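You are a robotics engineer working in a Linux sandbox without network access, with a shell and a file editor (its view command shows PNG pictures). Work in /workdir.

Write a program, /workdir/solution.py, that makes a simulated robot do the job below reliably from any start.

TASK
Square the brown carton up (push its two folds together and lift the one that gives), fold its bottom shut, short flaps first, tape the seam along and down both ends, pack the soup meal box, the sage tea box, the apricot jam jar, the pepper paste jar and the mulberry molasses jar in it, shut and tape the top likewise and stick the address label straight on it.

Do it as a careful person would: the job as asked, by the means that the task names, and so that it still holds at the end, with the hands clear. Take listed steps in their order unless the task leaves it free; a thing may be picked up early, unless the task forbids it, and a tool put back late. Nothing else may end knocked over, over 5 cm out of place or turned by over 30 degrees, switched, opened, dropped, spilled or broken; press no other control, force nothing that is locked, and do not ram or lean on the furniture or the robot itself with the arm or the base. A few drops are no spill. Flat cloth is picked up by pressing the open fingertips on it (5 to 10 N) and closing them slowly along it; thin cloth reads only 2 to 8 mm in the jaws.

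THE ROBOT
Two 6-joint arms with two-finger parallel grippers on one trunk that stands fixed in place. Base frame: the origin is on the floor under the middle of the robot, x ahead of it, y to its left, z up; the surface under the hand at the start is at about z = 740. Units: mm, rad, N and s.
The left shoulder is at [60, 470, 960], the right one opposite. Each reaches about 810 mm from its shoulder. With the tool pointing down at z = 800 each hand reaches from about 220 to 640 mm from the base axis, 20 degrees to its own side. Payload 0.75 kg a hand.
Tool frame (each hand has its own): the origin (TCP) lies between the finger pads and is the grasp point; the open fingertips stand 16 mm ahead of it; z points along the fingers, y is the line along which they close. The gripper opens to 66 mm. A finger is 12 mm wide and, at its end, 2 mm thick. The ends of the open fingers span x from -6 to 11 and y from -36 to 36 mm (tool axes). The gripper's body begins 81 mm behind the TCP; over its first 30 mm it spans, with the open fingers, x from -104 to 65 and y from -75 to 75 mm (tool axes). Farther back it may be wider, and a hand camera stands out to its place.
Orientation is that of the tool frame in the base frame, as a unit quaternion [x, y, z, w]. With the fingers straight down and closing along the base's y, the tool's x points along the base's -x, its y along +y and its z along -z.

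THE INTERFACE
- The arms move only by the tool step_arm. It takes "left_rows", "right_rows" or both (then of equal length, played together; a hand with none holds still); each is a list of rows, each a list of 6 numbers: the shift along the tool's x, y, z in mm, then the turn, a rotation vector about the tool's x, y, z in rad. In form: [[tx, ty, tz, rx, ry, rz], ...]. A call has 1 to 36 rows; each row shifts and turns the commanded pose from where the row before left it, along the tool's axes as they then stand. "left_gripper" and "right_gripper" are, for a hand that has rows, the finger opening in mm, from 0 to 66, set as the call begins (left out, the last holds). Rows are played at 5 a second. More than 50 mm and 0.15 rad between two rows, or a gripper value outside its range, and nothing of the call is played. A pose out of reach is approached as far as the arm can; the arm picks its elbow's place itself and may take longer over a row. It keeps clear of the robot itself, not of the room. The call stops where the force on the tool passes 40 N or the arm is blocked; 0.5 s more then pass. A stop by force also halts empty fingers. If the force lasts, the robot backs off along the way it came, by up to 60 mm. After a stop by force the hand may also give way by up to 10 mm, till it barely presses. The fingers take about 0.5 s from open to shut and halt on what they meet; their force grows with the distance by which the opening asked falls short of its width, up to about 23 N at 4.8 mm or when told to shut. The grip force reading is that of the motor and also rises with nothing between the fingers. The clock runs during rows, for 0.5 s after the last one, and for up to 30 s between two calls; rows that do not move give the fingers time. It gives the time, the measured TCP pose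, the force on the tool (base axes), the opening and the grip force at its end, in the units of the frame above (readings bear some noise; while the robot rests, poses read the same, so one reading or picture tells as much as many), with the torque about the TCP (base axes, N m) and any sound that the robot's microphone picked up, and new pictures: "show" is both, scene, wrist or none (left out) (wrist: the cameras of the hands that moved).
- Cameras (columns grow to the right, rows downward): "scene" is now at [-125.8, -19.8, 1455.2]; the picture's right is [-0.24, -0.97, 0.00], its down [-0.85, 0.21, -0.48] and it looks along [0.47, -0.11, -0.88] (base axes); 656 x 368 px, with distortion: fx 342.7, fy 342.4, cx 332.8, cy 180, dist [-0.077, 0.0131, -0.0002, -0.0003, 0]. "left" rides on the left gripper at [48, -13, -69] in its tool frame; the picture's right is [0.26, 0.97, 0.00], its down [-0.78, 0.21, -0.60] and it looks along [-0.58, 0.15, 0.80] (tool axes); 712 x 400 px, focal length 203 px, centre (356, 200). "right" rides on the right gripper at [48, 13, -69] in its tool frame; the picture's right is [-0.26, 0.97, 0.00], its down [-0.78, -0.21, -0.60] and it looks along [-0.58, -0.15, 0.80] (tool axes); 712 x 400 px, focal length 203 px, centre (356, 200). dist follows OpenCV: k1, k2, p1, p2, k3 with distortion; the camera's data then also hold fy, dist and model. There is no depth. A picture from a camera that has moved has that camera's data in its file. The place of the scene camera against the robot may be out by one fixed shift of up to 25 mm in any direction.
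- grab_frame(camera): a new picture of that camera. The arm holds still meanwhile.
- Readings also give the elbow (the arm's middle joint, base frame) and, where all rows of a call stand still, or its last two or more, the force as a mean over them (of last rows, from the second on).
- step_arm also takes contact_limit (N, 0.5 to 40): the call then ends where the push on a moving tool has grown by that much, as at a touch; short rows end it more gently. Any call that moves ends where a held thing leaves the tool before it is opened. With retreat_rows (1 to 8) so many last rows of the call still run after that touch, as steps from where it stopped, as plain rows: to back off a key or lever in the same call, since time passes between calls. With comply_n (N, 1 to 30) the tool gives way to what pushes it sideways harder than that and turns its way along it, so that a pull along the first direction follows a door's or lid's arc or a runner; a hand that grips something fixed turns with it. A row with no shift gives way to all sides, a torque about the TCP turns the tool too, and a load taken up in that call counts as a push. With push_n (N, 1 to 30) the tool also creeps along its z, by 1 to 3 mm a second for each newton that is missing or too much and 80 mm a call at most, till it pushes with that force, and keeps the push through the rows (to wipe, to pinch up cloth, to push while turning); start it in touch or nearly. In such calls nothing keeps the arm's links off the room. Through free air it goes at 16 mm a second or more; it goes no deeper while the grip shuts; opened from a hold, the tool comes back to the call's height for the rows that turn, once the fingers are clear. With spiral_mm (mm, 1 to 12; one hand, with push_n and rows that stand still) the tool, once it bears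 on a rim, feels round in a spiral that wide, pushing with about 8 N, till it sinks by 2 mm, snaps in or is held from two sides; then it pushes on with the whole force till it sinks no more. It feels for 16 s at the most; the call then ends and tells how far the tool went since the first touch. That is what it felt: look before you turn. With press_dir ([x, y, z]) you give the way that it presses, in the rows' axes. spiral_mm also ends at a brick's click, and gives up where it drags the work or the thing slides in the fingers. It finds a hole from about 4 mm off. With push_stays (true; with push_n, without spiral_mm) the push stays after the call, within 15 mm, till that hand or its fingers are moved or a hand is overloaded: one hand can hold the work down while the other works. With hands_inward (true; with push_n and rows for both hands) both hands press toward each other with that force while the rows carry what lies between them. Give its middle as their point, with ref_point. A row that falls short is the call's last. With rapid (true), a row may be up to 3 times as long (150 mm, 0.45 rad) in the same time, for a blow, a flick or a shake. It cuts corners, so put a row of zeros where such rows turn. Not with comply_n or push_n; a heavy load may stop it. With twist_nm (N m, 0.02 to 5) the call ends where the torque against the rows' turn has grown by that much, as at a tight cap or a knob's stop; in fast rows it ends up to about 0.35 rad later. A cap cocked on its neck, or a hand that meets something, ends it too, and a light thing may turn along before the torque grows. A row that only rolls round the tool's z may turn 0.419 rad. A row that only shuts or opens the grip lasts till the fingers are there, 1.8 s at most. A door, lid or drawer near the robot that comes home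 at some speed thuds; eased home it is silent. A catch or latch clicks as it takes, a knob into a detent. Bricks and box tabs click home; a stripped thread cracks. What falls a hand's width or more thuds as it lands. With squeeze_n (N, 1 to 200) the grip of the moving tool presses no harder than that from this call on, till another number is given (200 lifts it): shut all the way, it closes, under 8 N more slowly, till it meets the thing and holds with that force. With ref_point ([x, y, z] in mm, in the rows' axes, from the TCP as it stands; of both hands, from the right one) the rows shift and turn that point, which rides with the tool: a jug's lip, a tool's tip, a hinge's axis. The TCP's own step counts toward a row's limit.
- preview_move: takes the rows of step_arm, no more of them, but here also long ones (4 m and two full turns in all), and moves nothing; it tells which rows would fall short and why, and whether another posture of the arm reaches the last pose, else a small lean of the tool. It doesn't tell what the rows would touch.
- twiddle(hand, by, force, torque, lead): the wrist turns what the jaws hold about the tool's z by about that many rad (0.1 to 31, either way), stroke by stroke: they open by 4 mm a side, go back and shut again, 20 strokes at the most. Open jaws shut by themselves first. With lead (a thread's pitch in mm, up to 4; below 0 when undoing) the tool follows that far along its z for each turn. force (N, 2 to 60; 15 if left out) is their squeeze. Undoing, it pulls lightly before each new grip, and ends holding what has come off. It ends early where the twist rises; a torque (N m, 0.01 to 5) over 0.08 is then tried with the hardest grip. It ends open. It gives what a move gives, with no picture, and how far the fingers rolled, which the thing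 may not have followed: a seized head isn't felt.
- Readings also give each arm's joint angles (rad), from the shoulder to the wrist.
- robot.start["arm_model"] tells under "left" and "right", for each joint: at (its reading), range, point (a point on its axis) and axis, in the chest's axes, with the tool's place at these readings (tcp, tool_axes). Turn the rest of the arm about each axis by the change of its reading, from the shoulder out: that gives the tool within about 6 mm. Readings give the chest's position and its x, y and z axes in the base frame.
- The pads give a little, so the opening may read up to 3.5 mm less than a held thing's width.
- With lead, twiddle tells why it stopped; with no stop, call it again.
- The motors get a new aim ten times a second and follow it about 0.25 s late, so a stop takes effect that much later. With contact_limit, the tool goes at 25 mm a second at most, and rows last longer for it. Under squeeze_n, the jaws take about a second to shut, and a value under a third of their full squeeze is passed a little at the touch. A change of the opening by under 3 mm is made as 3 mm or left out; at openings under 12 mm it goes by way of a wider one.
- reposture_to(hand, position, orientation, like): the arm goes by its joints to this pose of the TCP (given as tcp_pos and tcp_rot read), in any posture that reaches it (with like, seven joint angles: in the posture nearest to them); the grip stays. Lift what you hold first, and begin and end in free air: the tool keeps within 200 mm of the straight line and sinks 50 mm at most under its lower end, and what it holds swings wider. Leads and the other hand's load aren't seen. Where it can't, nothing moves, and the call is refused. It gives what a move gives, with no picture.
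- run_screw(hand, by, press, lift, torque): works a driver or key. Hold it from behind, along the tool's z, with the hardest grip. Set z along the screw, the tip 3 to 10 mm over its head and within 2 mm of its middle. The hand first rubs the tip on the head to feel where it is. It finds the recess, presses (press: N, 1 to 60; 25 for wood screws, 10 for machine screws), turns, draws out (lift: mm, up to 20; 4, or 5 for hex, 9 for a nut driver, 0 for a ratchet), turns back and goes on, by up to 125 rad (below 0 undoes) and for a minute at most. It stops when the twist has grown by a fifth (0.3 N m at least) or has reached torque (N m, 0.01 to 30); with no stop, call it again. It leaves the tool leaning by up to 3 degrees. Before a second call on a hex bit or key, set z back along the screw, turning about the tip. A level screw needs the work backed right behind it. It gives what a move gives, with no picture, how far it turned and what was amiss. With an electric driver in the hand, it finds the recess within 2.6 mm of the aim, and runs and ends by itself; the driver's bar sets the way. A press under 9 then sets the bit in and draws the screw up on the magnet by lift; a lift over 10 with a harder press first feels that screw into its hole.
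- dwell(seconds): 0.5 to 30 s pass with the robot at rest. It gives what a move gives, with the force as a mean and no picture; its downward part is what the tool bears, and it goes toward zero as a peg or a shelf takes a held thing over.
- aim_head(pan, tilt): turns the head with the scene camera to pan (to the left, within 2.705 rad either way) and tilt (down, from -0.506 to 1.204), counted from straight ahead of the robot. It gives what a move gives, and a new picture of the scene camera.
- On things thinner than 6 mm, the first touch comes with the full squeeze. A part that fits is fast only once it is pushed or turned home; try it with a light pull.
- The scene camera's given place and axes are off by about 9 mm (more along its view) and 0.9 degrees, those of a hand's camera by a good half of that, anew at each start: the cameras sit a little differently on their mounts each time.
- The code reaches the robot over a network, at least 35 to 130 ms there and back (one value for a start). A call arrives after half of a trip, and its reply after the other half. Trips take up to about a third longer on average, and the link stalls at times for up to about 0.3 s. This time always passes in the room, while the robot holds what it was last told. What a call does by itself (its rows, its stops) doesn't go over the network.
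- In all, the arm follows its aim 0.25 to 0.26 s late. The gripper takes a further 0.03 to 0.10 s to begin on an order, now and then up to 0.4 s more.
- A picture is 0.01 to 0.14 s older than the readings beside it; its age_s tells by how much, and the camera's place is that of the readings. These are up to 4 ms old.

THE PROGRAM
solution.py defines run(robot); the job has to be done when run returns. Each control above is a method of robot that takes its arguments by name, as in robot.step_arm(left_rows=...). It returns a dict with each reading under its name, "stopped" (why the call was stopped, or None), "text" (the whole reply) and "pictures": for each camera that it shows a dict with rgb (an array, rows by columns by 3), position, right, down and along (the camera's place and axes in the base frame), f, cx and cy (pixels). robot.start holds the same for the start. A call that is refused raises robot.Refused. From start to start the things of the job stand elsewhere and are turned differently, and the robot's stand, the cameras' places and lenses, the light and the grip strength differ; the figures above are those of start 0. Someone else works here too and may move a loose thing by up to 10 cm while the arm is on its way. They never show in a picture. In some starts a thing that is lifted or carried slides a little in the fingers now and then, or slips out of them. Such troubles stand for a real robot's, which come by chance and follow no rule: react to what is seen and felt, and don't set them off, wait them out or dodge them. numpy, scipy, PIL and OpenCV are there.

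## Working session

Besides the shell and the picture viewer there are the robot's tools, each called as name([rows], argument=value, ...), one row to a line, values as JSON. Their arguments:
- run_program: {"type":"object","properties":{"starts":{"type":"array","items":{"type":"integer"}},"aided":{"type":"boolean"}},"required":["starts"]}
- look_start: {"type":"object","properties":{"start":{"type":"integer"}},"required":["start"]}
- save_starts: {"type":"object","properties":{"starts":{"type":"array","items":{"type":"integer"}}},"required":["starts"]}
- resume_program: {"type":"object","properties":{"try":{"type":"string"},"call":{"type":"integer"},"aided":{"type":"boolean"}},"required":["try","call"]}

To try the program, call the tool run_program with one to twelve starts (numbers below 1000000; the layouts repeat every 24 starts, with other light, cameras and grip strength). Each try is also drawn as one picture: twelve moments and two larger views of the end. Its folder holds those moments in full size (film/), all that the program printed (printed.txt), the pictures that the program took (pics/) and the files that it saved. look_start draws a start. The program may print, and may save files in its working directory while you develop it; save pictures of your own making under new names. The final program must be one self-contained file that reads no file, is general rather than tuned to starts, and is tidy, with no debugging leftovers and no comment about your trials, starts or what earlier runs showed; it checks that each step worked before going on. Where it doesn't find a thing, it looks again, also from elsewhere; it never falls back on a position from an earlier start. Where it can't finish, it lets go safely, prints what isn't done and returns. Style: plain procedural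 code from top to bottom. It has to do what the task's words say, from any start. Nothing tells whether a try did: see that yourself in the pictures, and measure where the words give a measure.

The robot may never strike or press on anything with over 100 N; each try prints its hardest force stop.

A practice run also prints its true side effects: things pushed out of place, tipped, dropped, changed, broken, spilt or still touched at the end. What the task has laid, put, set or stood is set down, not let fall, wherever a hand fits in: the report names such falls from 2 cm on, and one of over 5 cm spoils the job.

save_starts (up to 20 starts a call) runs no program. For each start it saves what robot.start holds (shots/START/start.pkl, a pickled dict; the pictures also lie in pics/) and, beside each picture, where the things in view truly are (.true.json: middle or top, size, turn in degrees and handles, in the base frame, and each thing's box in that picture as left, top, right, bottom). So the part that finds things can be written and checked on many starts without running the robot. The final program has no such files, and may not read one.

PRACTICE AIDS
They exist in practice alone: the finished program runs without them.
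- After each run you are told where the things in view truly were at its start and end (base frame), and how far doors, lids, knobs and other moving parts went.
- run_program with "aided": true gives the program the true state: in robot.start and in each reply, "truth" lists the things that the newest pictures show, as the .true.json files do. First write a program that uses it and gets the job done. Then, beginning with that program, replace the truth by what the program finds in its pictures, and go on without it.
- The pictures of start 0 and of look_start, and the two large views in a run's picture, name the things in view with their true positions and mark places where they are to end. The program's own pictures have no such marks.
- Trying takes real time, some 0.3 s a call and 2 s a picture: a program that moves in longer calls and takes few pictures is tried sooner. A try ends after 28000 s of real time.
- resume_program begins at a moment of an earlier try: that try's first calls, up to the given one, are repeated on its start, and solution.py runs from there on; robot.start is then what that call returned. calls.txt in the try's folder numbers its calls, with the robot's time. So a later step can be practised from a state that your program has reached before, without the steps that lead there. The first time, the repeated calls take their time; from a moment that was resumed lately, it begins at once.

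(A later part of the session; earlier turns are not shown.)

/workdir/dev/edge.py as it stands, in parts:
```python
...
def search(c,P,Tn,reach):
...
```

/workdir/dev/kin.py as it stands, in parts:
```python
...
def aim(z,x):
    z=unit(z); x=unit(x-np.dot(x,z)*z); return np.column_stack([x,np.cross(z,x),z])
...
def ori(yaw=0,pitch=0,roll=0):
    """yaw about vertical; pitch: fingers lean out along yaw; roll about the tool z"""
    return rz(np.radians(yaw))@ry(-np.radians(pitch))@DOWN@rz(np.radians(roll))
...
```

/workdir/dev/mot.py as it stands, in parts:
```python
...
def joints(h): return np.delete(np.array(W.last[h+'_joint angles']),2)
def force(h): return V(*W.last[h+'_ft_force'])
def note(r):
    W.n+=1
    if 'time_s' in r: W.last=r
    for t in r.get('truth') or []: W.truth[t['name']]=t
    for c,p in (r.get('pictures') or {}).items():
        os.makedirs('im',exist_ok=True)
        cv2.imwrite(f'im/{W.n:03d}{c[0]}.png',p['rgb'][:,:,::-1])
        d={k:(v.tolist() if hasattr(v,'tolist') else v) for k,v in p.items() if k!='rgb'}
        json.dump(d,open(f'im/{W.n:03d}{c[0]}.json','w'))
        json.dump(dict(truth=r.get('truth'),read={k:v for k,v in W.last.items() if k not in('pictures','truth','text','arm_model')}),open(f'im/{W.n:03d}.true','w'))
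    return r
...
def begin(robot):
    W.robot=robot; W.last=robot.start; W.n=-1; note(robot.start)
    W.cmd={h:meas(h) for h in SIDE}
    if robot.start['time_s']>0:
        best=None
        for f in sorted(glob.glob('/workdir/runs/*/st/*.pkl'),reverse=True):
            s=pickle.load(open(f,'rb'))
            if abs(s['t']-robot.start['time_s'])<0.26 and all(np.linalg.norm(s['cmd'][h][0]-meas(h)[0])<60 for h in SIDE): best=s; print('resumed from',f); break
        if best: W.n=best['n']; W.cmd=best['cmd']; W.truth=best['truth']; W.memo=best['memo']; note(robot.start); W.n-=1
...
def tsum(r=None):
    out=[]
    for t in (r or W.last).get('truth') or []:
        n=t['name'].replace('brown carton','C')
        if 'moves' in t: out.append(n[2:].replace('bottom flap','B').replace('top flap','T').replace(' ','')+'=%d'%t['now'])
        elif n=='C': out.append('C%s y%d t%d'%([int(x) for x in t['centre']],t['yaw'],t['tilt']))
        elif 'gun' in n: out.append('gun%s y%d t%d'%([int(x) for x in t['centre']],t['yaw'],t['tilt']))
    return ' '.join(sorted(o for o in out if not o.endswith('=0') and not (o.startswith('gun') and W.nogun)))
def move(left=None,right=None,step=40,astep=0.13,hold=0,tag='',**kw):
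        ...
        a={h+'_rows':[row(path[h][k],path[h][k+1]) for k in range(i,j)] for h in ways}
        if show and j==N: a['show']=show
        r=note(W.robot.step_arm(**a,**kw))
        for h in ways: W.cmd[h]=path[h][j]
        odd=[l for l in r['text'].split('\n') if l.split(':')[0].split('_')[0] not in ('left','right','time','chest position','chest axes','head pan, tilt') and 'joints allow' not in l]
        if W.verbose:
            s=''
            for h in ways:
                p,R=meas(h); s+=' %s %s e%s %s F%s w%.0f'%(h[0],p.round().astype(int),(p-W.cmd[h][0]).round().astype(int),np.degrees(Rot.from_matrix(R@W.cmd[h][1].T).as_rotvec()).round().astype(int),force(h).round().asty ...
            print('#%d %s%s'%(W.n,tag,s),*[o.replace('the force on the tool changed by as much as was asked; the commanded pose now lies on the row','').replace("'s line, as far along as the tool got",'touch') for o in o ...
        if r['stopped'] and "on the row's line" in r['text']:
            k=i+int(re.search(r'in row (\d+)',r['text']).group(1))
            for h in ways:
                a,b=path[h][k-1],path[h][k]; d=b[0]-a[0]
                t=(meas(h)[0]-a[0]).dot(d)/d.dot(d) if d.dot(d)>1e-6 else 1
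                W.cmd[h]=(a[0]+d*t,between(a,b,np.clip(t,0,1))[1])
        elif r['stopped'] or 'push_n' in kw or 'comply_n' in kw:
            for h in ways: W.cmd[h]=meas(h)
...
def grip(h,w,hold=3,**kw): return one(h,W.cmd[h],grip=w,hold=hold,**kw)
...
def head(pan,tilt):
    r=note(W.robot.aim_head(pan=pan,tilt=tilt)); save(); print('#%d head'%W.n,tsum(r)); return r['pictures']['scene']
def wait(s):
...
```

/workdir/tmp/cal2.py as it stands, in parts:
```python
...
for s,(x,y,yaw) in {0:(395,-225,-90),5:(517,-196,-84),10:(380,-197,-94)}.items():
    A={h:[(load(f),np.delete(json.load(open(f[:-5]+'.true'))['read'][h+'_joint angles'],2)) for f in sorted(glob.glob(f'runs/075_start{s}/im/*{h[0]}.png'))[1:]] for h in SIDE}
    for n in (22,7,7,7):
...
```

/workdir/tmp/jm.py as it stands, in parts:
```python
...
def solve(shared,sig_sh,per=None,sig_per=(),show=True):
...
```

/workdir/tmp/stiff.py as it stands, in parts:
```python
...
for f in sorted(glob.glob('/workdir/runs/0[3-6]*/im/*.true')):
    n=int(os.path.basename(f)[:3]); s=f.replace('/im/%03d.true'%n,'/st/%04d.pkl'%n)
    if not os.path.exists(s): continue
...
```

```bash
cd /workdir; mkdir -p src; cat > src/a_base.py <<'E'
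"""Square up a flat carton, tape its bottom, pack it, tape its top and label it.

Units are mm and N; angles are in degrees, except for joints and rows. A pose is a pair of
position and rotation matrix in the base frame. The joint readings are calibrated against the
cameras first, and all poses in this file are true poses.
"""
import itertools
import re
from types import SimpleNamespace

import cv2
import numpy as np
from scipy.spatial.transform import Rotation

SIDE = {'left': 1, 'right': -1}
TABLE = 740

UPPER_ARM, FOREARM, HAND, CRANK = 305.9, 300.0, 199.7, 0.1974
JOINT_RANGE = np.array([[-3.054, 3.054], [-1.815, 1.222], [0.035, 3.106],
                        [-3.054, 3.054], [-1.832, 2.199], [-3.054, 3.054]])
STIFFNESS = np.array([85, 230, 190, 45, 120, 20.0])  # N m per rad

state = SimpleNamespace()


class Trouble(Exception):
    """A step did not work."""


# ---------------------------------------------------------------- geometry

def vec(*values):
    return np.array(values, float)


def unit(v):
    return v / np.linalg.norm(v, axis=-1, keepdims=True)


def sin(angle):
    return np.sin(np.radians(angle))


def cos(angle):
    return np.cos(np.radians(angle))


def heading(v):
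    return np.degrees(np.arctan2(v[1], v[0]))


def wrap(angle, period=360):
    return (angle + period / 2) % period - period / 2


def rot_x(angle):
    c, s = cos(angle), sin(angle)
    return np.array([[1, 0, 0], [0, c, -s], [0, s, c]])


def rot_y(angle):
    c, s = cos(angle), sin(angle)
    return np.array([[c, 0, s], [0, 1, 0], [-s, 0, c]])


def rot_z(angle):
    c, s = cos(angle), sin(angle)
    return np.array([[c, -s, 0], [s, c, 0], [0, 0, 1]])


def turn_of(matrix):
    return Rotation.from_matrix(matrix).as_rotvec()


def matrix_of(turn):
    return Rotation.from_rotvec(turn).as_matrix()


def facing(yaw, pitch=0, roll=0):
    """Tool axes whose fingers lean from straight down toward yaw; unrolled, the camera is below."""
    return rot_z(yaw) @ rot_y(180 - pitch) @ rot_z(roll)


def tip_at(point, axes):
    """The pose that has the fingertips at a point."""
    return point - 16 * axes[:, 2], axes


def shifted(pose, by):
    return pose[0] + by, pose[1]


def raised(pose, height):
    return shifted(pose, vec(0, 0, height))


def between(a, b, part):
    return a[0] + part * (b[0] - a[0]), a[1] @ matrix_of(part * turn_of(a[1].T @ b[1]))


# ---------------------------------------------------------------- the arms

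def shoulder(hand):
    return vec(60, 470 * SIDE[hand], 960)


def forward(hand, joints):
    """The tool's pose at these joint angles."""
    q = np.degrees(joints + vec(0, CRANK, -CRANK, 0, 0, 0))
    mirror = -SIDE[hand]
    upper = rot_z(mirror * q[0]) @ rot_y(q[1])
    fore = upper @ rot_y(q[2])
    axes = fore @ rot_z(mirror * q[3]) @ rot_y(q[4]) @ rot_z(mirror * q[5])
    return shoulder(hand) + UPPER_ARM * upper[:, 2] + FOREARM * fore[:, 2] + HAND * axes[:, 2], axes


def inverse(hand, pose, near=None):
    """Joint angles for a pose, with the wrist's posture nearest to near; None if out of reach."""
    wrist = pose[0] - HAND * pose[1][:, 2] - shoulder(hand)
    reach = np.linalg.norm(wrist)
    if not 60 < reach < UPPER_ARM + FOREARM - 1:
        return None
    pan = np.arctan2(wrist[1], wrist[0])
    tilt = np.arccos(wrist[2] / reach)
    tilt -= np.arccos((UPPER_ARM ** 2 + reach ** 2 - FOREARM ** 2) / (2 * UPPER_ARM * reach))
    bend = np.arccos((reach ** 2 - UPPER_ARM ** 2 - FOREARM ** 2) / (2 * UPPER_ARM * FOREARM))
    m = (rot_z(np.degrees(pan)) @ rot_y(np.degrees(tilt + bend))).T @ pose[1]
    a, b, c = np.arctan2(m[1, 2], m[0, 2]), np.arccos(np.clip(m[2, 2], -1, 1)), np.arctan2(m[2, 1], -m[2, 0])
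    mirror = vec(-1, 1, 1, -1, 1, -1) if hand == 'left' else 1
    plain = vec(pan, tilt - CRANK, bend + CRANK, a, b, c) * mirror
    flipped = wrap(vec(pan, tilt - CRANK, bend + CRANK, a + np.pi, -b, c + np.pi), 2 * np.pi) * mirror
    if near is None or np.abs(plain - near).sum() < np.abs(flipped - near).sum():
        return plain
    return flipped


def joint_room(joints):
    """How far the nearest joint is from its stop."""
    if joints is None:
        return -1
    return min((joints - JOINT_RANGE[:, 0]).min(), (JOINT_RANGE[:, 1] - joints).min())


def joint_readings(hand):
    return np.delete(state.reply[hand + '_joint angles'], 2)


def joints_now(hand):
    return joint_readings(hand) + state.errors[hand][:6]


def pose_now(hand):
    return forward(hand, joints_now(hand))


def pose_reading(hand):
    return vec(*state.reply[hand + '_tcp_pos']), Rotation.from_quat(state.reply[hand + '_tcp_rot']).as_matrix()


def opening(hand):
    return state.reply[hand + '_gripper_width']


def pressing(hand, pose, force, point=None):
    """The command under which the soft arm, standing at pose, exerts a force at a point."""
    joints = inverse(hand, pose, joints_now(hand))
    if joints is None:
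        raise Trouble(f'a place is out of the {hand} arm\'s reach')
    local = np.zeros(3) if point is None else pose[1].T @ (point - pose[0])
    moved = [forward(hand, joints + 1e-5 * axis) for axis in np.eye(6)]
    levers = np.array([p + axes @ local - pose[0] - pose[1] @ local for p, axes in moved]) / 1e-2
    return forward(hand, joints + levers @ force / STIFFNESS)


# ---------------------------------------------------------------- keeping clear

def hull(pose, width=66):
    """Points on the outside of a hand."""
    half = width / 2
    points = [(x * (6 + 24 * t), y * (half + 3 + 29 * t), 16 - 82 * t)
              for t in np.linspace(0, 1, 5) for x in (-1, 0, 1) for y in (-1, 1)]
    points += itertools.product((-22, 22), range(-75, 76, 25), (-81, -110))
    points += [(x, y, z) for x, z in ((45, -66), (68, -78), (72, -105)) for y in (-35, 0, 35)]
    points += itertools.product((-60, -104), (-15, 15), (-86, -125))
    points += itertools.product((-40, 40), (-40, 40), (-150, -200, -240))
    return pose[0] + np.array(points) @ pose[1].T


def block(middle, yaw, half, top):
    """An upright block on the table."""
    return SimpleNamespace(middle=vec(*middle[:2], 0), yaw=yaw, half=vec(*half), top=top)


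def clearance(points, but=()):
    """The least distance of these points from the known things."""
    least = np.inf
    for name, thing in state.things.items():
        if name not in but:
            beside = (np.abs((points - thing.middle) @ rot_z(thing.yaw))[:, :2] - thing.half).max(1)
            least = min(least, np.maximum(beside, points[:, 2] - thing.top).min())
    return least


# ---------------------------------------------------------------- moving

def call(control, **arguments):
    reply = getattr(state.robot, control)(**arguments)
    if 'time_s' in reply:
        state.reply = reply
    return reply


def lay_out(ways, step, turn):
    """Cut the ways of both hands into poses that lie one row apart."""
    paths = {hand: [state.aim[hand]] for hand in ways}
    for ends in zip(*ways.values()):
        legs = [(paths[hand][-1], end) for hand, end in zip(ways, ends)]
        rows = max(max(np.linalg.norm(b[0] - a[0]) / step, np.linalg.norm(turn_of(a[1].T @ b[1])) / turn)
                   for a, b in legs)
        for hand, (a, b) in zip(ways, legs):
            paths[hand] += [between(a, b, part) for part in np.linspace(0, 1, int(rows) + 2)[1:]]
    return paths


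def as_read(hand, path):
    """The path as the arm's own readings would give it."""
    joints = joints_now(hand)
    orders = [state.order[hand]]
    for pose in path[1:]:
        joints = inverse(hand, pose, joints)
        if joints is None or joint_room(joints - state.errors[hand][:6]) < 0.01:
            raise Trouble(f'a place is out of the {hand} arm\'s reach')
        orders.append(forward(hand, joints - state.errors[hand][:6]))
    return orders


def move(ways, step=40, turn=0.12, wait=0, grip=None, **options):
    """Move hands through poses ({hand: pose or list of poses}); tells why it stopped, if it did."""
    ways = {hand: [way] if isinstance(way, tuple) else list(way) for hand, way in ways.items()}
    paths = {hand: path + path[-1:] * wait for hand, path in lay_out(ways, step, turn).items()}
    orders = {hand: as_read(hand, path) for hand, path in paths.items()}
    for hand in ways if grip is not None else ():
        options[hand + '_gripper'] = grip[hand] if isinstance(grip, dict) else grip
    count = len(next(iter(paths.values()))) - 1
    for first in range(0, count, 36):
        last = min(first + 36, count)
        for hand, poses in orders.items():
            options[hand + '_rows'] = [np.r_[a[1].T @ (b[0] - a[0]), turn_of(a[1].T @ b[1])].tolist()
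                                       for a, b in itertools.pairwise(poses[first:last + 1])]
        reply = call('step_arm', **options)
        for hand in ways:
            state.aim[hand], state.order[hand] = paths[hand][last], orders[hand][last]
        if reply['stopped']:
            for hand in ways:
                note_stop(hand, paths[hand][first:], orders[hand][first:], reply)
            return reply['stopped']
    return None


def note_stop(hand, path, orders, reply):
    """Work out where the command lies after a call has ended early."""
    row = re.search(r'in row (\d+)', reply['text'])
    if row and 'on the row\'s line' in reply['text']:
        k = int(row.group(1))
        along = orders[k][0] - orders[k - 1][0]
        part = (pose_reading(hand)[0] - orders[k - 1][0]) @ along / max(along @ along, 1e-6)
        state.aim[hand] = between(path[k - 1], path[k], part)
        state.order[hand] = between(orders[k - 1], orders[k], part)
    else:
        state.aim[hand], state.order[hand] = pose_now(hand), pose_reading(hand)


def go(hand, way, **options):
    return move({hand: way}, **options)


def nudge(hand, by, **options):
    return go(hand, shifted(state.aim[hand], vec(*by)), **options)


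def set_grip(hand, width, **options):
    return go(hand, state.aim[hand], grip=width, wait=3, **options)


def settle(hand, pose, within=2):
    """Work off the soft arm's lag behind a pose that it has been sent to."""
    for _ in range(3):
        lag = pose[0] - pose_now(hand)[0]
        if np.abs(lag).max() < within:
            break
        nudge(hand, np.clip(lag, -15, 15))


def swing(hand, joints):
    """Go to these joint angles, all joints together."""
    read = joints - state.errors[hand][:6]
    position, axes = forward(hand, read)
    call('reposture_to', hand=hand, position=position.tolist(), like=np.insert(read, 2, 0).tolist(),
         orientation=Rotation.from_matrix(axes).as_quat().tolist())
    state.aim[hand], state.order[hand] = forward(hand, joints), (position, axes)


def travel(hand, pose, near=None):
    """Take an empty hand to a pose, over whatever stands in between."""
    start, end = joints_now(hand), inverse(hand, pose, near)
    if end is None or joint_room(end - state.errors[hand][:6]) < 0.01:
        raise Trouble(f'a place is out of the {hand} arm\'s reach')
    wanted = min(30, *(clearance(hull(forward(hand, joints))) - 5 for joints in (start, end)))
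    routes = [[start, end]]
    for lift in (0.15, 0.3, 0.5, 0.7):
        up = vec(0, -lift, 0, 0, 0, 0)
        routes += [[start, (start + end) / 2 + up, end], [start, start + up, end + up, end]]

    def room(route):
        return min(clearance(hull(forward(hand, a + part * (b - a))))
                   for a, b in itertools.pairwise(route) for part in np.linspace(0, 1, 16))

    route = next((route for route in routes if room(route) >= wanted), None) or max(routes, key=room)
    for joints in route[1:]:
        swing(hand, joints)


def park(*hands):
    """Take hands out of the scene camera's view of the table."""
    for hand in hands:
        travel(hand, (vec(230, 540 * SIDE[hand], 1080), facing(20 * SIDE[hand], 15)))
E
cat > src/b_see.py <<'E'


# ---------------------------------------------------------------- cameras

def camera(shot):
    """A picture with its camera's true place, by the calibration in force."""
    if shot.name == 'scene':
        errors = state.errors['scene']
        position, axes, zoom = shot.position + errors[:3], matrix_of(errors[3:6]) @ shot.axes, 1 + errors[6]
    else:
        errors = state.errors[shot.name]
        read, true = forward(shot.name, shot.joints), forward(shot.name, shot.joints + errors[:6])
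        position = true[0] + true[1] @ (read[1].T @ (shot.position - read[0]) + errors[6:9])
        axes, zoom = true[1] @ matrix_of(errors[9:]) @ read[1].T @ shot.axes, 1
    return SimpleNamespace(shot=shot, position=position, axes=axes, focal=shot.focal * zoom)


def look(name='scene'):
    """Take a picture."""
    if name != 'scene':
        call('dwell', seconds=0.5)
    data = call('grab_frame', camera=name)['pictures'][name]
    return camera(SimpleNamespace(
        name=name, rgb=cv2.GaussianBlur(np.float32(data['rgb']), (0, 0), 0.6),
        joints=None if name == 'scene' else joint_readings(name),
        position=vec(*data['position']), axes=np.column_stack([data['right'], data['down'], data['along']]),
        focal=vec(data['f'], data.get('fy', data['f'])), centre=vec(data['cx'], data['cy']),
        lens=data.get('dist', (0, 0))[:2]))


def bulge(view, flat):
    square = np.minimum((flat ** 2).sum(-1, keepdims=True), 3)
    return 1 + square * (view.shot.lens[0] + square * view.shot.lens[1])


def project(view, points):
    local = (points - view.position) @ view.axes
    flat = local[..., :2] / np.maximum(local[..., 2:], 5)
    return flat * bulge(view, flat) * view.focal + view.shot.centre


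def on_level(view, pixels, height):
    """Where the rays through these pixels meet a level plane."""
    flat = seen = (pixels - view.shot.centre) / view.focal
    for _ in range(8):
        flat = seen / bulge(view, flat)
    rays = flat @ view.axes[:, :2].T + view.axes[:, 2]
    return view.position + rays * (height - view.position[2]) / np.minimum(rays[..., 2:], -1e-3)


def colours(view, pixels):
    """The colours at a two-dimensional array of pixels; black outside the picture."""
    return cv2.remap(view.shot.rgb, np.float32(pixels - 0.5), None, cv2.INTER_LINEAR)


def looking(hand, eye, target, up):
    """The pose that has a hand's camera at eye and shows the target beyond the fingertips."""
    s = SIDE[hand]
    along = unit(vec(-0.38, 0.10 * s, 0.92))
    right = unit(np.cross(vec(-0.78, 0.21 * s, -0.60), along))
    ahead = unit(target - eye)
    across = unit(np.cross(up, ahead))
    axes = np.column_stack([across, np.cross(ahead, across), ahead]) @ np.vstack([right, np.cross(along, right), along])
    return eye - axes @ vec(48, -13 * s, -69), axes
E
cat > dev/harness.py <<'E'
"""development only: loads src/*.py as one module, logs, checkpoints"""
import sys,glob,os,pickle,json,types,time,traceback,re
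import numpy as np, cv2
np.set_printoptions(precision=1,suppress=True,linewidth=220)
def build(): return ''.join(open(f).read() for f in sorted(glob.glob('/workdir/src/*.py')))
m=types.ModuleType('main'); sys.modules['main']=m
for f in sorted(glob.glob('/workdir/src/*.py')): exec(compile(open(f).read(),f,'exec'),m.__dict__)
from main import *
D=types.SimpleNamespace(n=0,truth={},fresh=[],verbose=False,log=None)
def T(n): return D.truth[n]
def C(n): return vec(*D.truth[n]['centre'])
def tsum():
    out=[]
    for t in D.fresh:
        n=t['name'].replace('brown carton','C')
        if 'moves' in t:
            if abs(t['now'])>1.5: out.append(n[2:].replace('bottom flap','B').replace('top flap','T').replace(' ','').replace('wall','W').replace('front','f').replace('back','b').replace('left','l').replace('right','r')+'%d'%t['now'])
        elif n=='C': out.append('C%s y%d t%d'%([int(x) for x in t['centre']],t['yaw'],t['tilt']))
    return ' '.join(sorted(out))
def say(*a):
    print(*a); D.log.write(' '.join(map(str,a))+'\n')
def note(*a): D.log.write(' '.join(map(str,a))+'\n')
class Proxy:
    def __init__(s,r): s.r=r; s.start=r.start; s.Refused=r.Refused
    def __getattr__(s,name):
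        def f(**k):
            who=[x.name for x in traceback.extract_stack()[:-1] if '/src/' in x.filename and x.name not in('call','move','go','<lambda>')]
            D.n+=1
            try: r=getattr(s.r,name)(**k)
            except s.r.Refused as e: say('#%d REFUSED'%D.n,who,str(e)[:200]); raise
            if r.get('truth') is not None and r.get('pictures'):
                D.fresh=r['truth']; D.truth.update({t['name']:t for t in r['truth']})
            rd=r if 'time_s' in r else state.reply
            for c,p in (r.get('pictures') or {}).items():
                cv2.imwrite(f'im/{D.n:03d}{c[0]}.png',p['rgb'][:,:,::-1])
                pickle.dump(dict(data={a:b for a,b in p.items() if a!='rgb'},read={a:b for a,b in rd.items() if a not in('pictures','truth','arm_model')},truth=r.get('truth'),known=dict(D.truth),errors=state.errors,things=state.things),open(f'im/{D.n:03d}{c[0]}.pkl','wb'))
            line='#%d %s'%(D.n,'.'.join(who[-2:]) or name)
            for h in SIDE:
                if h+'_rows' in k or k.get('hand')==h:
                    p=forward(h,np.delete(rd[h+'_joint angles'],2)+state.errors[h][:6])[0]
                    line+=' %s%s F%s w%.0f'%(h[0],p.round().astype(int),np.round(rd[h+'_ft_force']).astype(int),rd[h+'_gripper_width'])
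            line+=''.join(' '+l for l in r['text'].split('\n') if l.startswith('heard'))
            if r.get('stopped'): line+=' STOP '+str(r['stopped'])[:70]
            if r.get('pictures'): line+=' '+tsum()
            odd=r.get('stopped') and 'as much as was asked' not in r['text']
            (say if odd or (D.verbose and name!='dwell') else note)(line)
            return r
        return f
def checkpoint(name):
    d={k:v for k,v in vars(state).items() if k not in('robot','reply')}
    pickle.dump(dict(state=d,n=D.n,truth=D.truth,t=state.reply['time_s'],q=np.r_[joint_readings('left'),joint_readings('right')]),open('st/%04d.pkl'%D.n,'wb'))
    say('== %s: call %d'%(name,D.n))
def begin(robot,verbose=False):
    os.makedirs('im',exist_ok=True); os.makedirs('st',exist_ok=True); D.log=open('log.txt','w',buffering=1); D.verbose=verbose
    m.start_up(Proxy(robot)); D.n=0
    D.truth={t['name']:t for t in robot.start.get('truth') or []}
    if robot.start['time_s']>0:
        q=np.r_[joint_readings('left'),joint_readings('right')]
        for f in sorted(glob.glob('/workdir/runs/*/st/*.pkl'),reverse=True):
            if int(f.split('/')[3][:3])<76: continue
            s=pickle.load(open(f,'rb'))
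            if abs(s['t']-robot.start['time_s'])<0.6 and np.abs(s['q']-q).max()<0.01:
                vars(state).update(s['state']); D.n=s['n']; D.truth=s['truth']; return
        raise SystemExit('no checkpoint')
def steps(*fs):
    for f in fs:
        f,*a=f if isinstance(f,tuple) else (f,)
        t=time.process_time()
        try: f(*a)
        except Exception as e:
            say('FAILED',f.__name__,repr(e),[(x.name,x.lineno) for x in traceback.extract_tb(e.__traceback__)][1:]); checkpoint('failed'); look(); return False
        checkpoint(f.__name__+' %.0fs'%(time.process_time()-t))
    return True
def load(f):
    """offline: a saved picture as a view"""
    d=pickle.load(open(f[:-4]+'.pkl','rb')); name={'s':'scene','l':'left','r':'right'}[f[-5]]
    class R:
        def grab_frame(s,camera): return dict(d['read'],pictures={name:dict(d['data'],rgb=cv2.imread(f)[:,:,::-1])})
        def dwell(s,**k): return d['read']
    state.robot=R(); state.reply=d['read']; state.errors=d['errors']; state.things=d['things']; D.truth=d['known']; D.fresh=d['truth'] or []
    return look(name)
E
cat > src/z_run.py <<'E'


def start_up(robot):
    state.robot, state.reply, state.things = robot, robot.start, {}
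    state.errors = {'left': np.zeros(12), 'right': np.zeros(12), 'scene': np.zeros(7)}
    state.aim = {hand: pose_now(hand) for hand in SIDE}
    state.order = {hand: pose_reading(hand) for hand in SIDE}
    state.things['unknown'] = block((450, 0), 0, (250, 900), TABLE + 80)
E
cat > tmp/t.py <<'E'
import sys; sys.path.insert(0,'/workdir/dev')
from harness import *
import kin
for s in range(12):
    st=pickle.load(open(f'shots/{s}/start.pkl','rb')); state.reply=st; state.errors={h:np.zeros(12) for h in SIDE}
    print(st['chest position'],[ (pose_now(h)[0]-pose_reading(h)[0]).round(1).tolist() for h in SIDE], np.abs(inverse('left',pose_now('left'))-joints_now('left')).max()<1e-6,end='; ')
print(np.abs(facing(30,20,50)-kin.ori(30,20,50)).max())
# candidate calibration views
def views(hand,target):
    out=[]
    for x,y,z,a in itertools.product(range(230,500,60),range(-560,261,80),(930,1000,1070),range(0,360,45)):
        eye=vec(x,y,z); d=np.linalg.norm(eye-target)
        if d>(400 if hand=='right' else 500) or z-750<0.5*d: continue
        P=looking(hand,eye,target,vec(cos(a),sin(a),0)); q=inverse(hand,P)
        if joint_room(q)<0.25 or q[4]<0.3: continue
        H=hull(P)
        if H[:,2].min()<880 or H[:,0].max()>570 or H[:,0].min()<150: continue
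        out.append(q)
    return np.array(out)
for t in ((395,-300),(517,-270),(445,-150),(320,-250)):
    for h in SIDE: q=views(h,vec(*t,750)); print(t,h,len(q),q.min(0),q.max(0))
E
python3 tmp/t.py
```

```text
[-0.1, -0.1, 960.0] [[-0.1, -0.4, 0.4], [0.2, 0.4, -0.2]] True; [-0.2, -0.0, 960.0] [[-0.1, -0.6, 0.3], [0.7, -0.1, -0.2]] True; [0.1, -0.1, 959.9] [[0.3, 0.4, -0.4], [0.0, 0.4, -0.5]] True; [-0.1, 0.1, 960.1] [[-0.0, -0.2, -0.4], [0.5, 0.4, 0.7]] True; [-0.1, -0.1, 960.0] [[0.2, -1.1, -0.0], [0.3, 0.3, -0.0]] True; [-0.0, -0.0, 960.0] [[-0.3, -0.7, -0.1], [0.2, 0.5, -0.0]] True; [-0.0, -0.0, 960.0] [[0.4, -0.5, -0.1], [0.4, 0.7, -0.3]] True; [0.1, 0.0, 960.3] [[0.4, -0.3, -0.4], [0.6, 0.1, -0.1]] True; [-0.1, -0.1, 959.9] [[-0.0, -0.1, -0.0], [0.4, 0.2, 0.3]] True; [0.0, 0.1, 959.8] [[0.1, -0.4, -0.8], [0.1, 0.4, -0.2]] True; [0.1, -0.0, 960.1] [[0.1, -0.7, -0.2], [0.4, 0.1, -0.0]] True; [0.0, -0.0, 959.9] [[0.1, -0.1, 0.0], [-0.5, 0.3, -0.1]] True; 1.6653345369377348e-16
(395, -300) left 105 [ 0.6  0.2  0.4 -0.6  0.3 -2.8] [1.2 1.  2.3 2.6 1.6 2.8]
(395, -300) right 279 [-1.  -0.6  0.8 -0.8  0.3 -2.8] [1.2 0.9 2.6 1.2 1.9 2.8]
(517, -270) left 91 [ 0.5  0.2  0.5 -2.1  0.3 -2.8] [1.3 1.  2.1 2.6 1.5 2.7]
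(517, -270) right 232 [-0.6 -0.5  0.7 -2.   0.3 -2.7] [1.2 0.9 2.7 2.5 1.9 2.8]
(445, -150) left 165 [ 0.3 -0.2  0.4 -1.5  0.3 -2.6] [1.3 1.  2.5 2.4 1.7 2.6]
(445, -150) right 214 [-0.3 -0.5  0.6 -1.3  0.3 -2.8] [1.3 0.9 2.7 1.7 1.9 2.8]
(320, -250) left 114 [ 0.5  0.   0.5 -0.1  0.3 -2.8] [1.3 0.9 2.3 2.3 1.7 2.8]
(320, -250) right 236 [-0.8 -0.5  0.9 -0.5  0.7 -2.7] [1.2 0.7 2.7 1.1 1.9 2.7]
```

```bash
cd /workdir; cat >> src/b_see.py <<'E'


# ---------------------------------------------------------------- finding outlines

def tint(rgb):
    """Redness and blueness, free of brightness."""
    total = rgb.sum(-1) + 20
    return (rgb[..., 0] - rgb[..., 1]) / total, (rgb[..., 2] - rgb[..., 1]) / total


def is_dark(rgb):
    return rgb.sum(-1) < 190


def is_card(rgb):
    red, blue = tint(rgb)
    return (red > 0.06) & (red < 0.2) & (blue > -0.2)


CARD = (is_card, vec(1, -1, 0))


def patches(view, mask, height):
    """The joined patches of a mask, measured on a level plane, the largest first."""
    count, labels, stats, _ = cv2.connectedComponentsWithStats(np.uint8(mask), connectivity=4)
    found = []
    for index in range(1, count):
        if stats[index, cv2.CC_STAT_AREA] >= 12:
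            pixels = np.argwhere(labels == index)[:, ::-1] + 0.5
            points = on_level(view, pixels, height)[:, :2]
            middle, (length, width), yaw = cv2.minAreaRect(np.float32(points))
            if width > length:
                length, width, yaw = width, length, yaw + 90
            if 150 < middle[0] < 760 and -850 < middle[1] < 600:
                found.append(SimpleNamespace(middle=vec(*middle), length=length, width=width, yaw=yaw,
                                             pixels=pixels, points=points))
    return sorted(found, key=lambda patch: -patch.length * patch.width)


def along_edges(edges, gap=8):
    """Points and directions along edges that run clockwise round a thing as a camera sees it."""
    points, ways = [], []
    for a, b in np.array(edges, float):
        length = np.linalg.norm(b - a)
        parts = np.linspace(4, length - 4, max(2, round(length / gap)))[:, None] / length
        points += list(a + parts * (b - a))
        ways += [(b - a) / length] * len(parts)
    return np.array(points), np.array(ways)


def find_edges(view, points, ways, paint, reach):
    """Look across each edge point for where the thing's colour ends."""
    belongs, contrast = paint
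    pixels = project(view, points)
    along = unit(project(view, points + ways) - pixels + 1e-9)
    outward = along[:, ::-1] * vec(1, -1)
    steps = np.arange(-reach - 3, reach + 4)
    grid = pixels[:, None] + outward[:, None] * steps[:, None]
    rgb = np.mean([colours(view, grid + k * along[:, None]) for k in (-1, 0, 1)], 0)
    level, inside = rgb @ contrast, belongs(rgb)
    drop = level[:, 2:-4] - level[:, 4:-2]
    free = ~inside & ~is_dark(rgb)
    score = drop * (inside[:, :-6] & free[:, 6:]) * (1 - 0.3 * np.abs(steps[3:-3]) / reach)
    rows, best = np.arange(len(points)), np.clip(score.argmax(1), 1, 2 * reach - 1)
    before, peak, after = (drop[rows, best + k] for k in (-1, 0, 1))
    offset = best - reach + np.clip(0.5 * (before - after) / np.minimum(before - 2 * peak + after, -1e-3), -1, 1)
    found = (score[rows, best] > 5) & ((points - view.position) @ view.axes[:, 2] > 30)
    return pixels + outward * offset[:, None], outward, found


def fit(model, guess, spread, reaches):
    """Adjust a model's figures till its outlines lie on the pictures' edges.

    model(figures) gives a list of (view, points, ways, paint); spread is how far each figure may be
    from its guess. The result is the figures and, for each outline, which points lie on an edge.
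    """
    figures, spread = vec(*guess), vec(*spread)
    for reach in reaches:
        edges = [find_edges(*outline, reach) for outline in model(figures)]

        def misses(trial):
            return [np.where(found, ((project(view, points) - pixels) * outward).sum(1), reach)
                    for (view, points, _, _), (pixels, outward, found) in zip(model(trial), edges)]

        for _ in range(2):
            miss = np.concatenate(misses(figures))
            slopes = np.array([np.concatenate(misses(figures + 1e-3 * step)) - miss for step in np.diag(spread)]) * 1e3
            weighted = slopes / (1 + (4 * miss / reach) ** 2) / max(1, 0.2 * reach) ** 2
            figures = figures - spread * np.linalg.solve(weighted @ slopes.T + np.eye(len(spread)),
                                                         weighted @ miss + (figures - guess) / spread)
    return figures, [np.abs(miss) < 0.6 * reach for miss in misses(figures)]


def placed(outline, x, y, yaw):
    points, ways = outline
    return points @ rot_z(yaw).T + vec(x, y, 0), ways @ rot_z(yaw).T
E
cat > src/c_survey.py <<'E'


# ---------------------------------------------------------------- survey and calibration

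# The flat carton about the middle of its lower long wall; its folds lie at y = 110 and y = -260.
FLAT = along_edges([((-128, -114, 751), (-128, -261, 751))[::-1], ((-128, -106, 743), (-128, 110, 742)),
                    ((-128, 111.5, 745), (128, 111.5, 745)), ((128, 110, 746), (128, -36, 746)),
                    ((128, -42, 752.5), (128, -261, 752.5)), ((128, -261.5, 751), (-128, -261.5, 751))], 10)


def find_flat_carton(view):
    """x, y and yaw of the flat carton, or None."""
    mask = cv2.morphologyEx(np.uint8(is_card(view.shot.rgb)), cv2.MORPH_OPEN, np.ones((3, 3)))
    for patch in patches(view, mask, TABLE + 8):
        if 300 < patch.length < 480 and 200 < patch.width < 340:
            yaw = wrap(patch.yaw - 90, 180)
            guess = (*(patch.middle + 75 * rot_z(yaw)[:2, 1]), yaw)
            figures, (hits,) = fit(lambda f: [(view, *placed(FLAT, *f), CARD)], guess, (30, 30, 8), (15, 8, 4, 4))
            if hits.mean() > 0.4:
                return figures
    return None


def viewpoints(hand, target, count):
    """Postures that show the target to a hand's camera and differ as much as they can."""
    choices = []
    for x, y, z, up in itertools.product(range(230, 500, 60), range(-560, 261, 80), (930, 1000, 1070), range(0, 360, 45)):
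        distance = np.linalg.norm(vec(x, y, z) - target)
        if distance < min(2 * (z - TABLE), 420 + 40 * SIDE[hand]):
            pose = looking(hand, vec(x, y, z), target, rot_z(up)[:, 0])
            joints, points = inverse(hand, pose), hull(pose)
            if (joint_room(joints) > 0.25 and joints[4] > 0.4 and abs(joints[3]) < 1.5
                    and points[:, 2].min() > TABLE + 140 and 150 < points[:, 0].min() and points[:, 0].max() < 560):
                choices.append(joints)
    chosen = choices[:1]
    while len(chosen) < count:
        gaps = np.linalg.norm((np.array(choices)[:, None] - chosen) * vec(2, 2, 2, 1.5, 2, 0.7), axis=2)
        chosen.append(choices[gaps.min(1).argmax()])
    return sorted(chosen, key=lambda joints: joints[5])


def calibrate():
    """Find the joints' zero errors and the cameras' mounting errors from views of the flat carton."""
    park('left', 'right')
    call('aim_head', pan=-0.25, tilt=0.93)
    shots = [look().shot]
    x, y, yaw = find_flat_carton(camera(shots[0]))
    for hand in SIDE:
        for joints in viewpoints(hand, vec(x, y, TABLE) - 75 * rot_z(yaw)[:, 1], 7):
            travel(hand, forward(hand, joints))
            shots.append(look(hand).shot)
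        park(hand)

    def model(figures):
        state.errors = dict(zip(('scene', 'left', 'right'), np.split(figures[3:], (7, 19))))
        return [(camera(shot), *placed(FLAT, *figures[:3]), CARD) for shot in shots]

    arm = (0.02, 0.015, 0.015, 0.05, 0.035, 0.035, 4, 4, 5, 0.006, 0.006, 0.006)
    figures, hits = fit(model, (x, y, yaw, *np.zeros(31)), (25, 25, 3, 10, 10, 12, 0.01, 0.01, 0.01, 0.015, *arm, *arm),
                        (36, 20, 10, 5, 3, 3))
    model(figures)
    for hand in SIDE:
        state.aim[hand] = forward(hand, inverse(hand, state.order[hand]) + state.errors[hand][:6])
    state.flat = figures[:3]
    return hits
E
sed -i 's/((-128, -114, 751), (-128, -261, 751))\[::-1\]/((-128, -261, 751), (-128, -114, 751))/' src/c_survey.py
cat > tmp/t.py <<'E'
import sys; sys.path.insert(0,'/workdir/dev')
from harness import *
for s in range(12):
    st=pickle.load(open(f'shots/{s}/start.pkl','rb'))
    class R:
        start=st
        def grab_frame(s,camera): return st
    start_up(R()); print(s,find_flat_carton(look()),end='; ')
t=time.time(); print(np.array(viewpoints('left',vec(395,-300,740),7)),np.array(viewpoints('right',vec(395,-300,740),7)),time.time()-t)
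E
python3 tmp/t.py
cat > solution.py <<'E'
import sys; sys.path.insert(0,'/workdir/dev')
from harness import *
def cal():
    hits=calibrate(); t=T('brown carton') if 'brown carton' in D.truth else None
    say('flat',state.flat,t and (t['centre'],t['yaw']),[int(100*h.mean()) for h in hits])
    for h in SIDE: say(h,np.degrees(state.errors[h][:6]),state.errors[h][6:9])
    say('scene',state.errors['scene']*vec(1,1,1,57,57,57,100)); look()
def hover():
    for n in ('soup meal box','sage tea box','apricot jam jar','pepper paste jar','mulberry molasses jar','address label'):
        p=C(n)+vec(0,0,105)
        for lean in range(0,60,5):
            P=(p,facing(heading(p-shoulder('left')),lean))
            if joint_room(inverse('left',P))>0.15 and inverse('left',P)[2]>0.6: break
        travel('left',P); look('left')
    park('left')
    p=vec(*T('red tape gun')['handles'][0]) if 'red tape gun' in D.truth else vec(360,-580,770)
    travel('right',(p+vec(8,0,110),facing(10,15))); look('right'); park('right')
def run(robot):
    begin(robot); steps(cal,hover)
E
```

```text
0 [ 416.7 -218.9    0.9]; 1 [ 398.2 -114.2   -0.3]; 2 None; 3 [ 466.  -215.9  -31.1]; 4 None; 5 [ 504.7 -178.4    6. ]; 6 None; 7 [ 392.9 -253.5   -1.1]; 8 [ 385.1 -134.1    4. ]; 9 [444.2 -75.7  -0.5]; 10 [ 393.3 -171.1   -2.7]; 11 None; [[ 0.9  0.6  1.1  0.4  0.8 -2.6]
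 [ 1.1  0.4  1.5 -0.4  0.5 -1.7]
 [ 1.1  0.8  0.5  0.   1.5 -0.8]
 [ 0.7  0.8  0.8  1.   1.3  0.8]
 [ 0.9  0.4  1.6  1.5  0.6  1. ]
 [ 1.2  0.8  0.9  0.1  0.7  1.6]
 [ 0.8  0.5  1.3  0.9  0.6  2.6]] [[ 1.1  0.3  1.9 -0.8  1.3 -2.1]
 [ 0.5 -0.3  2.4 -0.2  0.6 -1.9]
 [-0.4 -0.3  2.4  0.6  1.3 -0.9]
 [ 0.2  0.3  1.4  0.1  1.7 -0.8]
 [-0.5  0.2  1.9  0.8  1.3  2.1]
 [ 1.1  0.9  0.9 -0.5  1.9  2.4]
 [ 0.6  0.1  2.  -0.1  0.9  2.7]] 0.526742696762085
```

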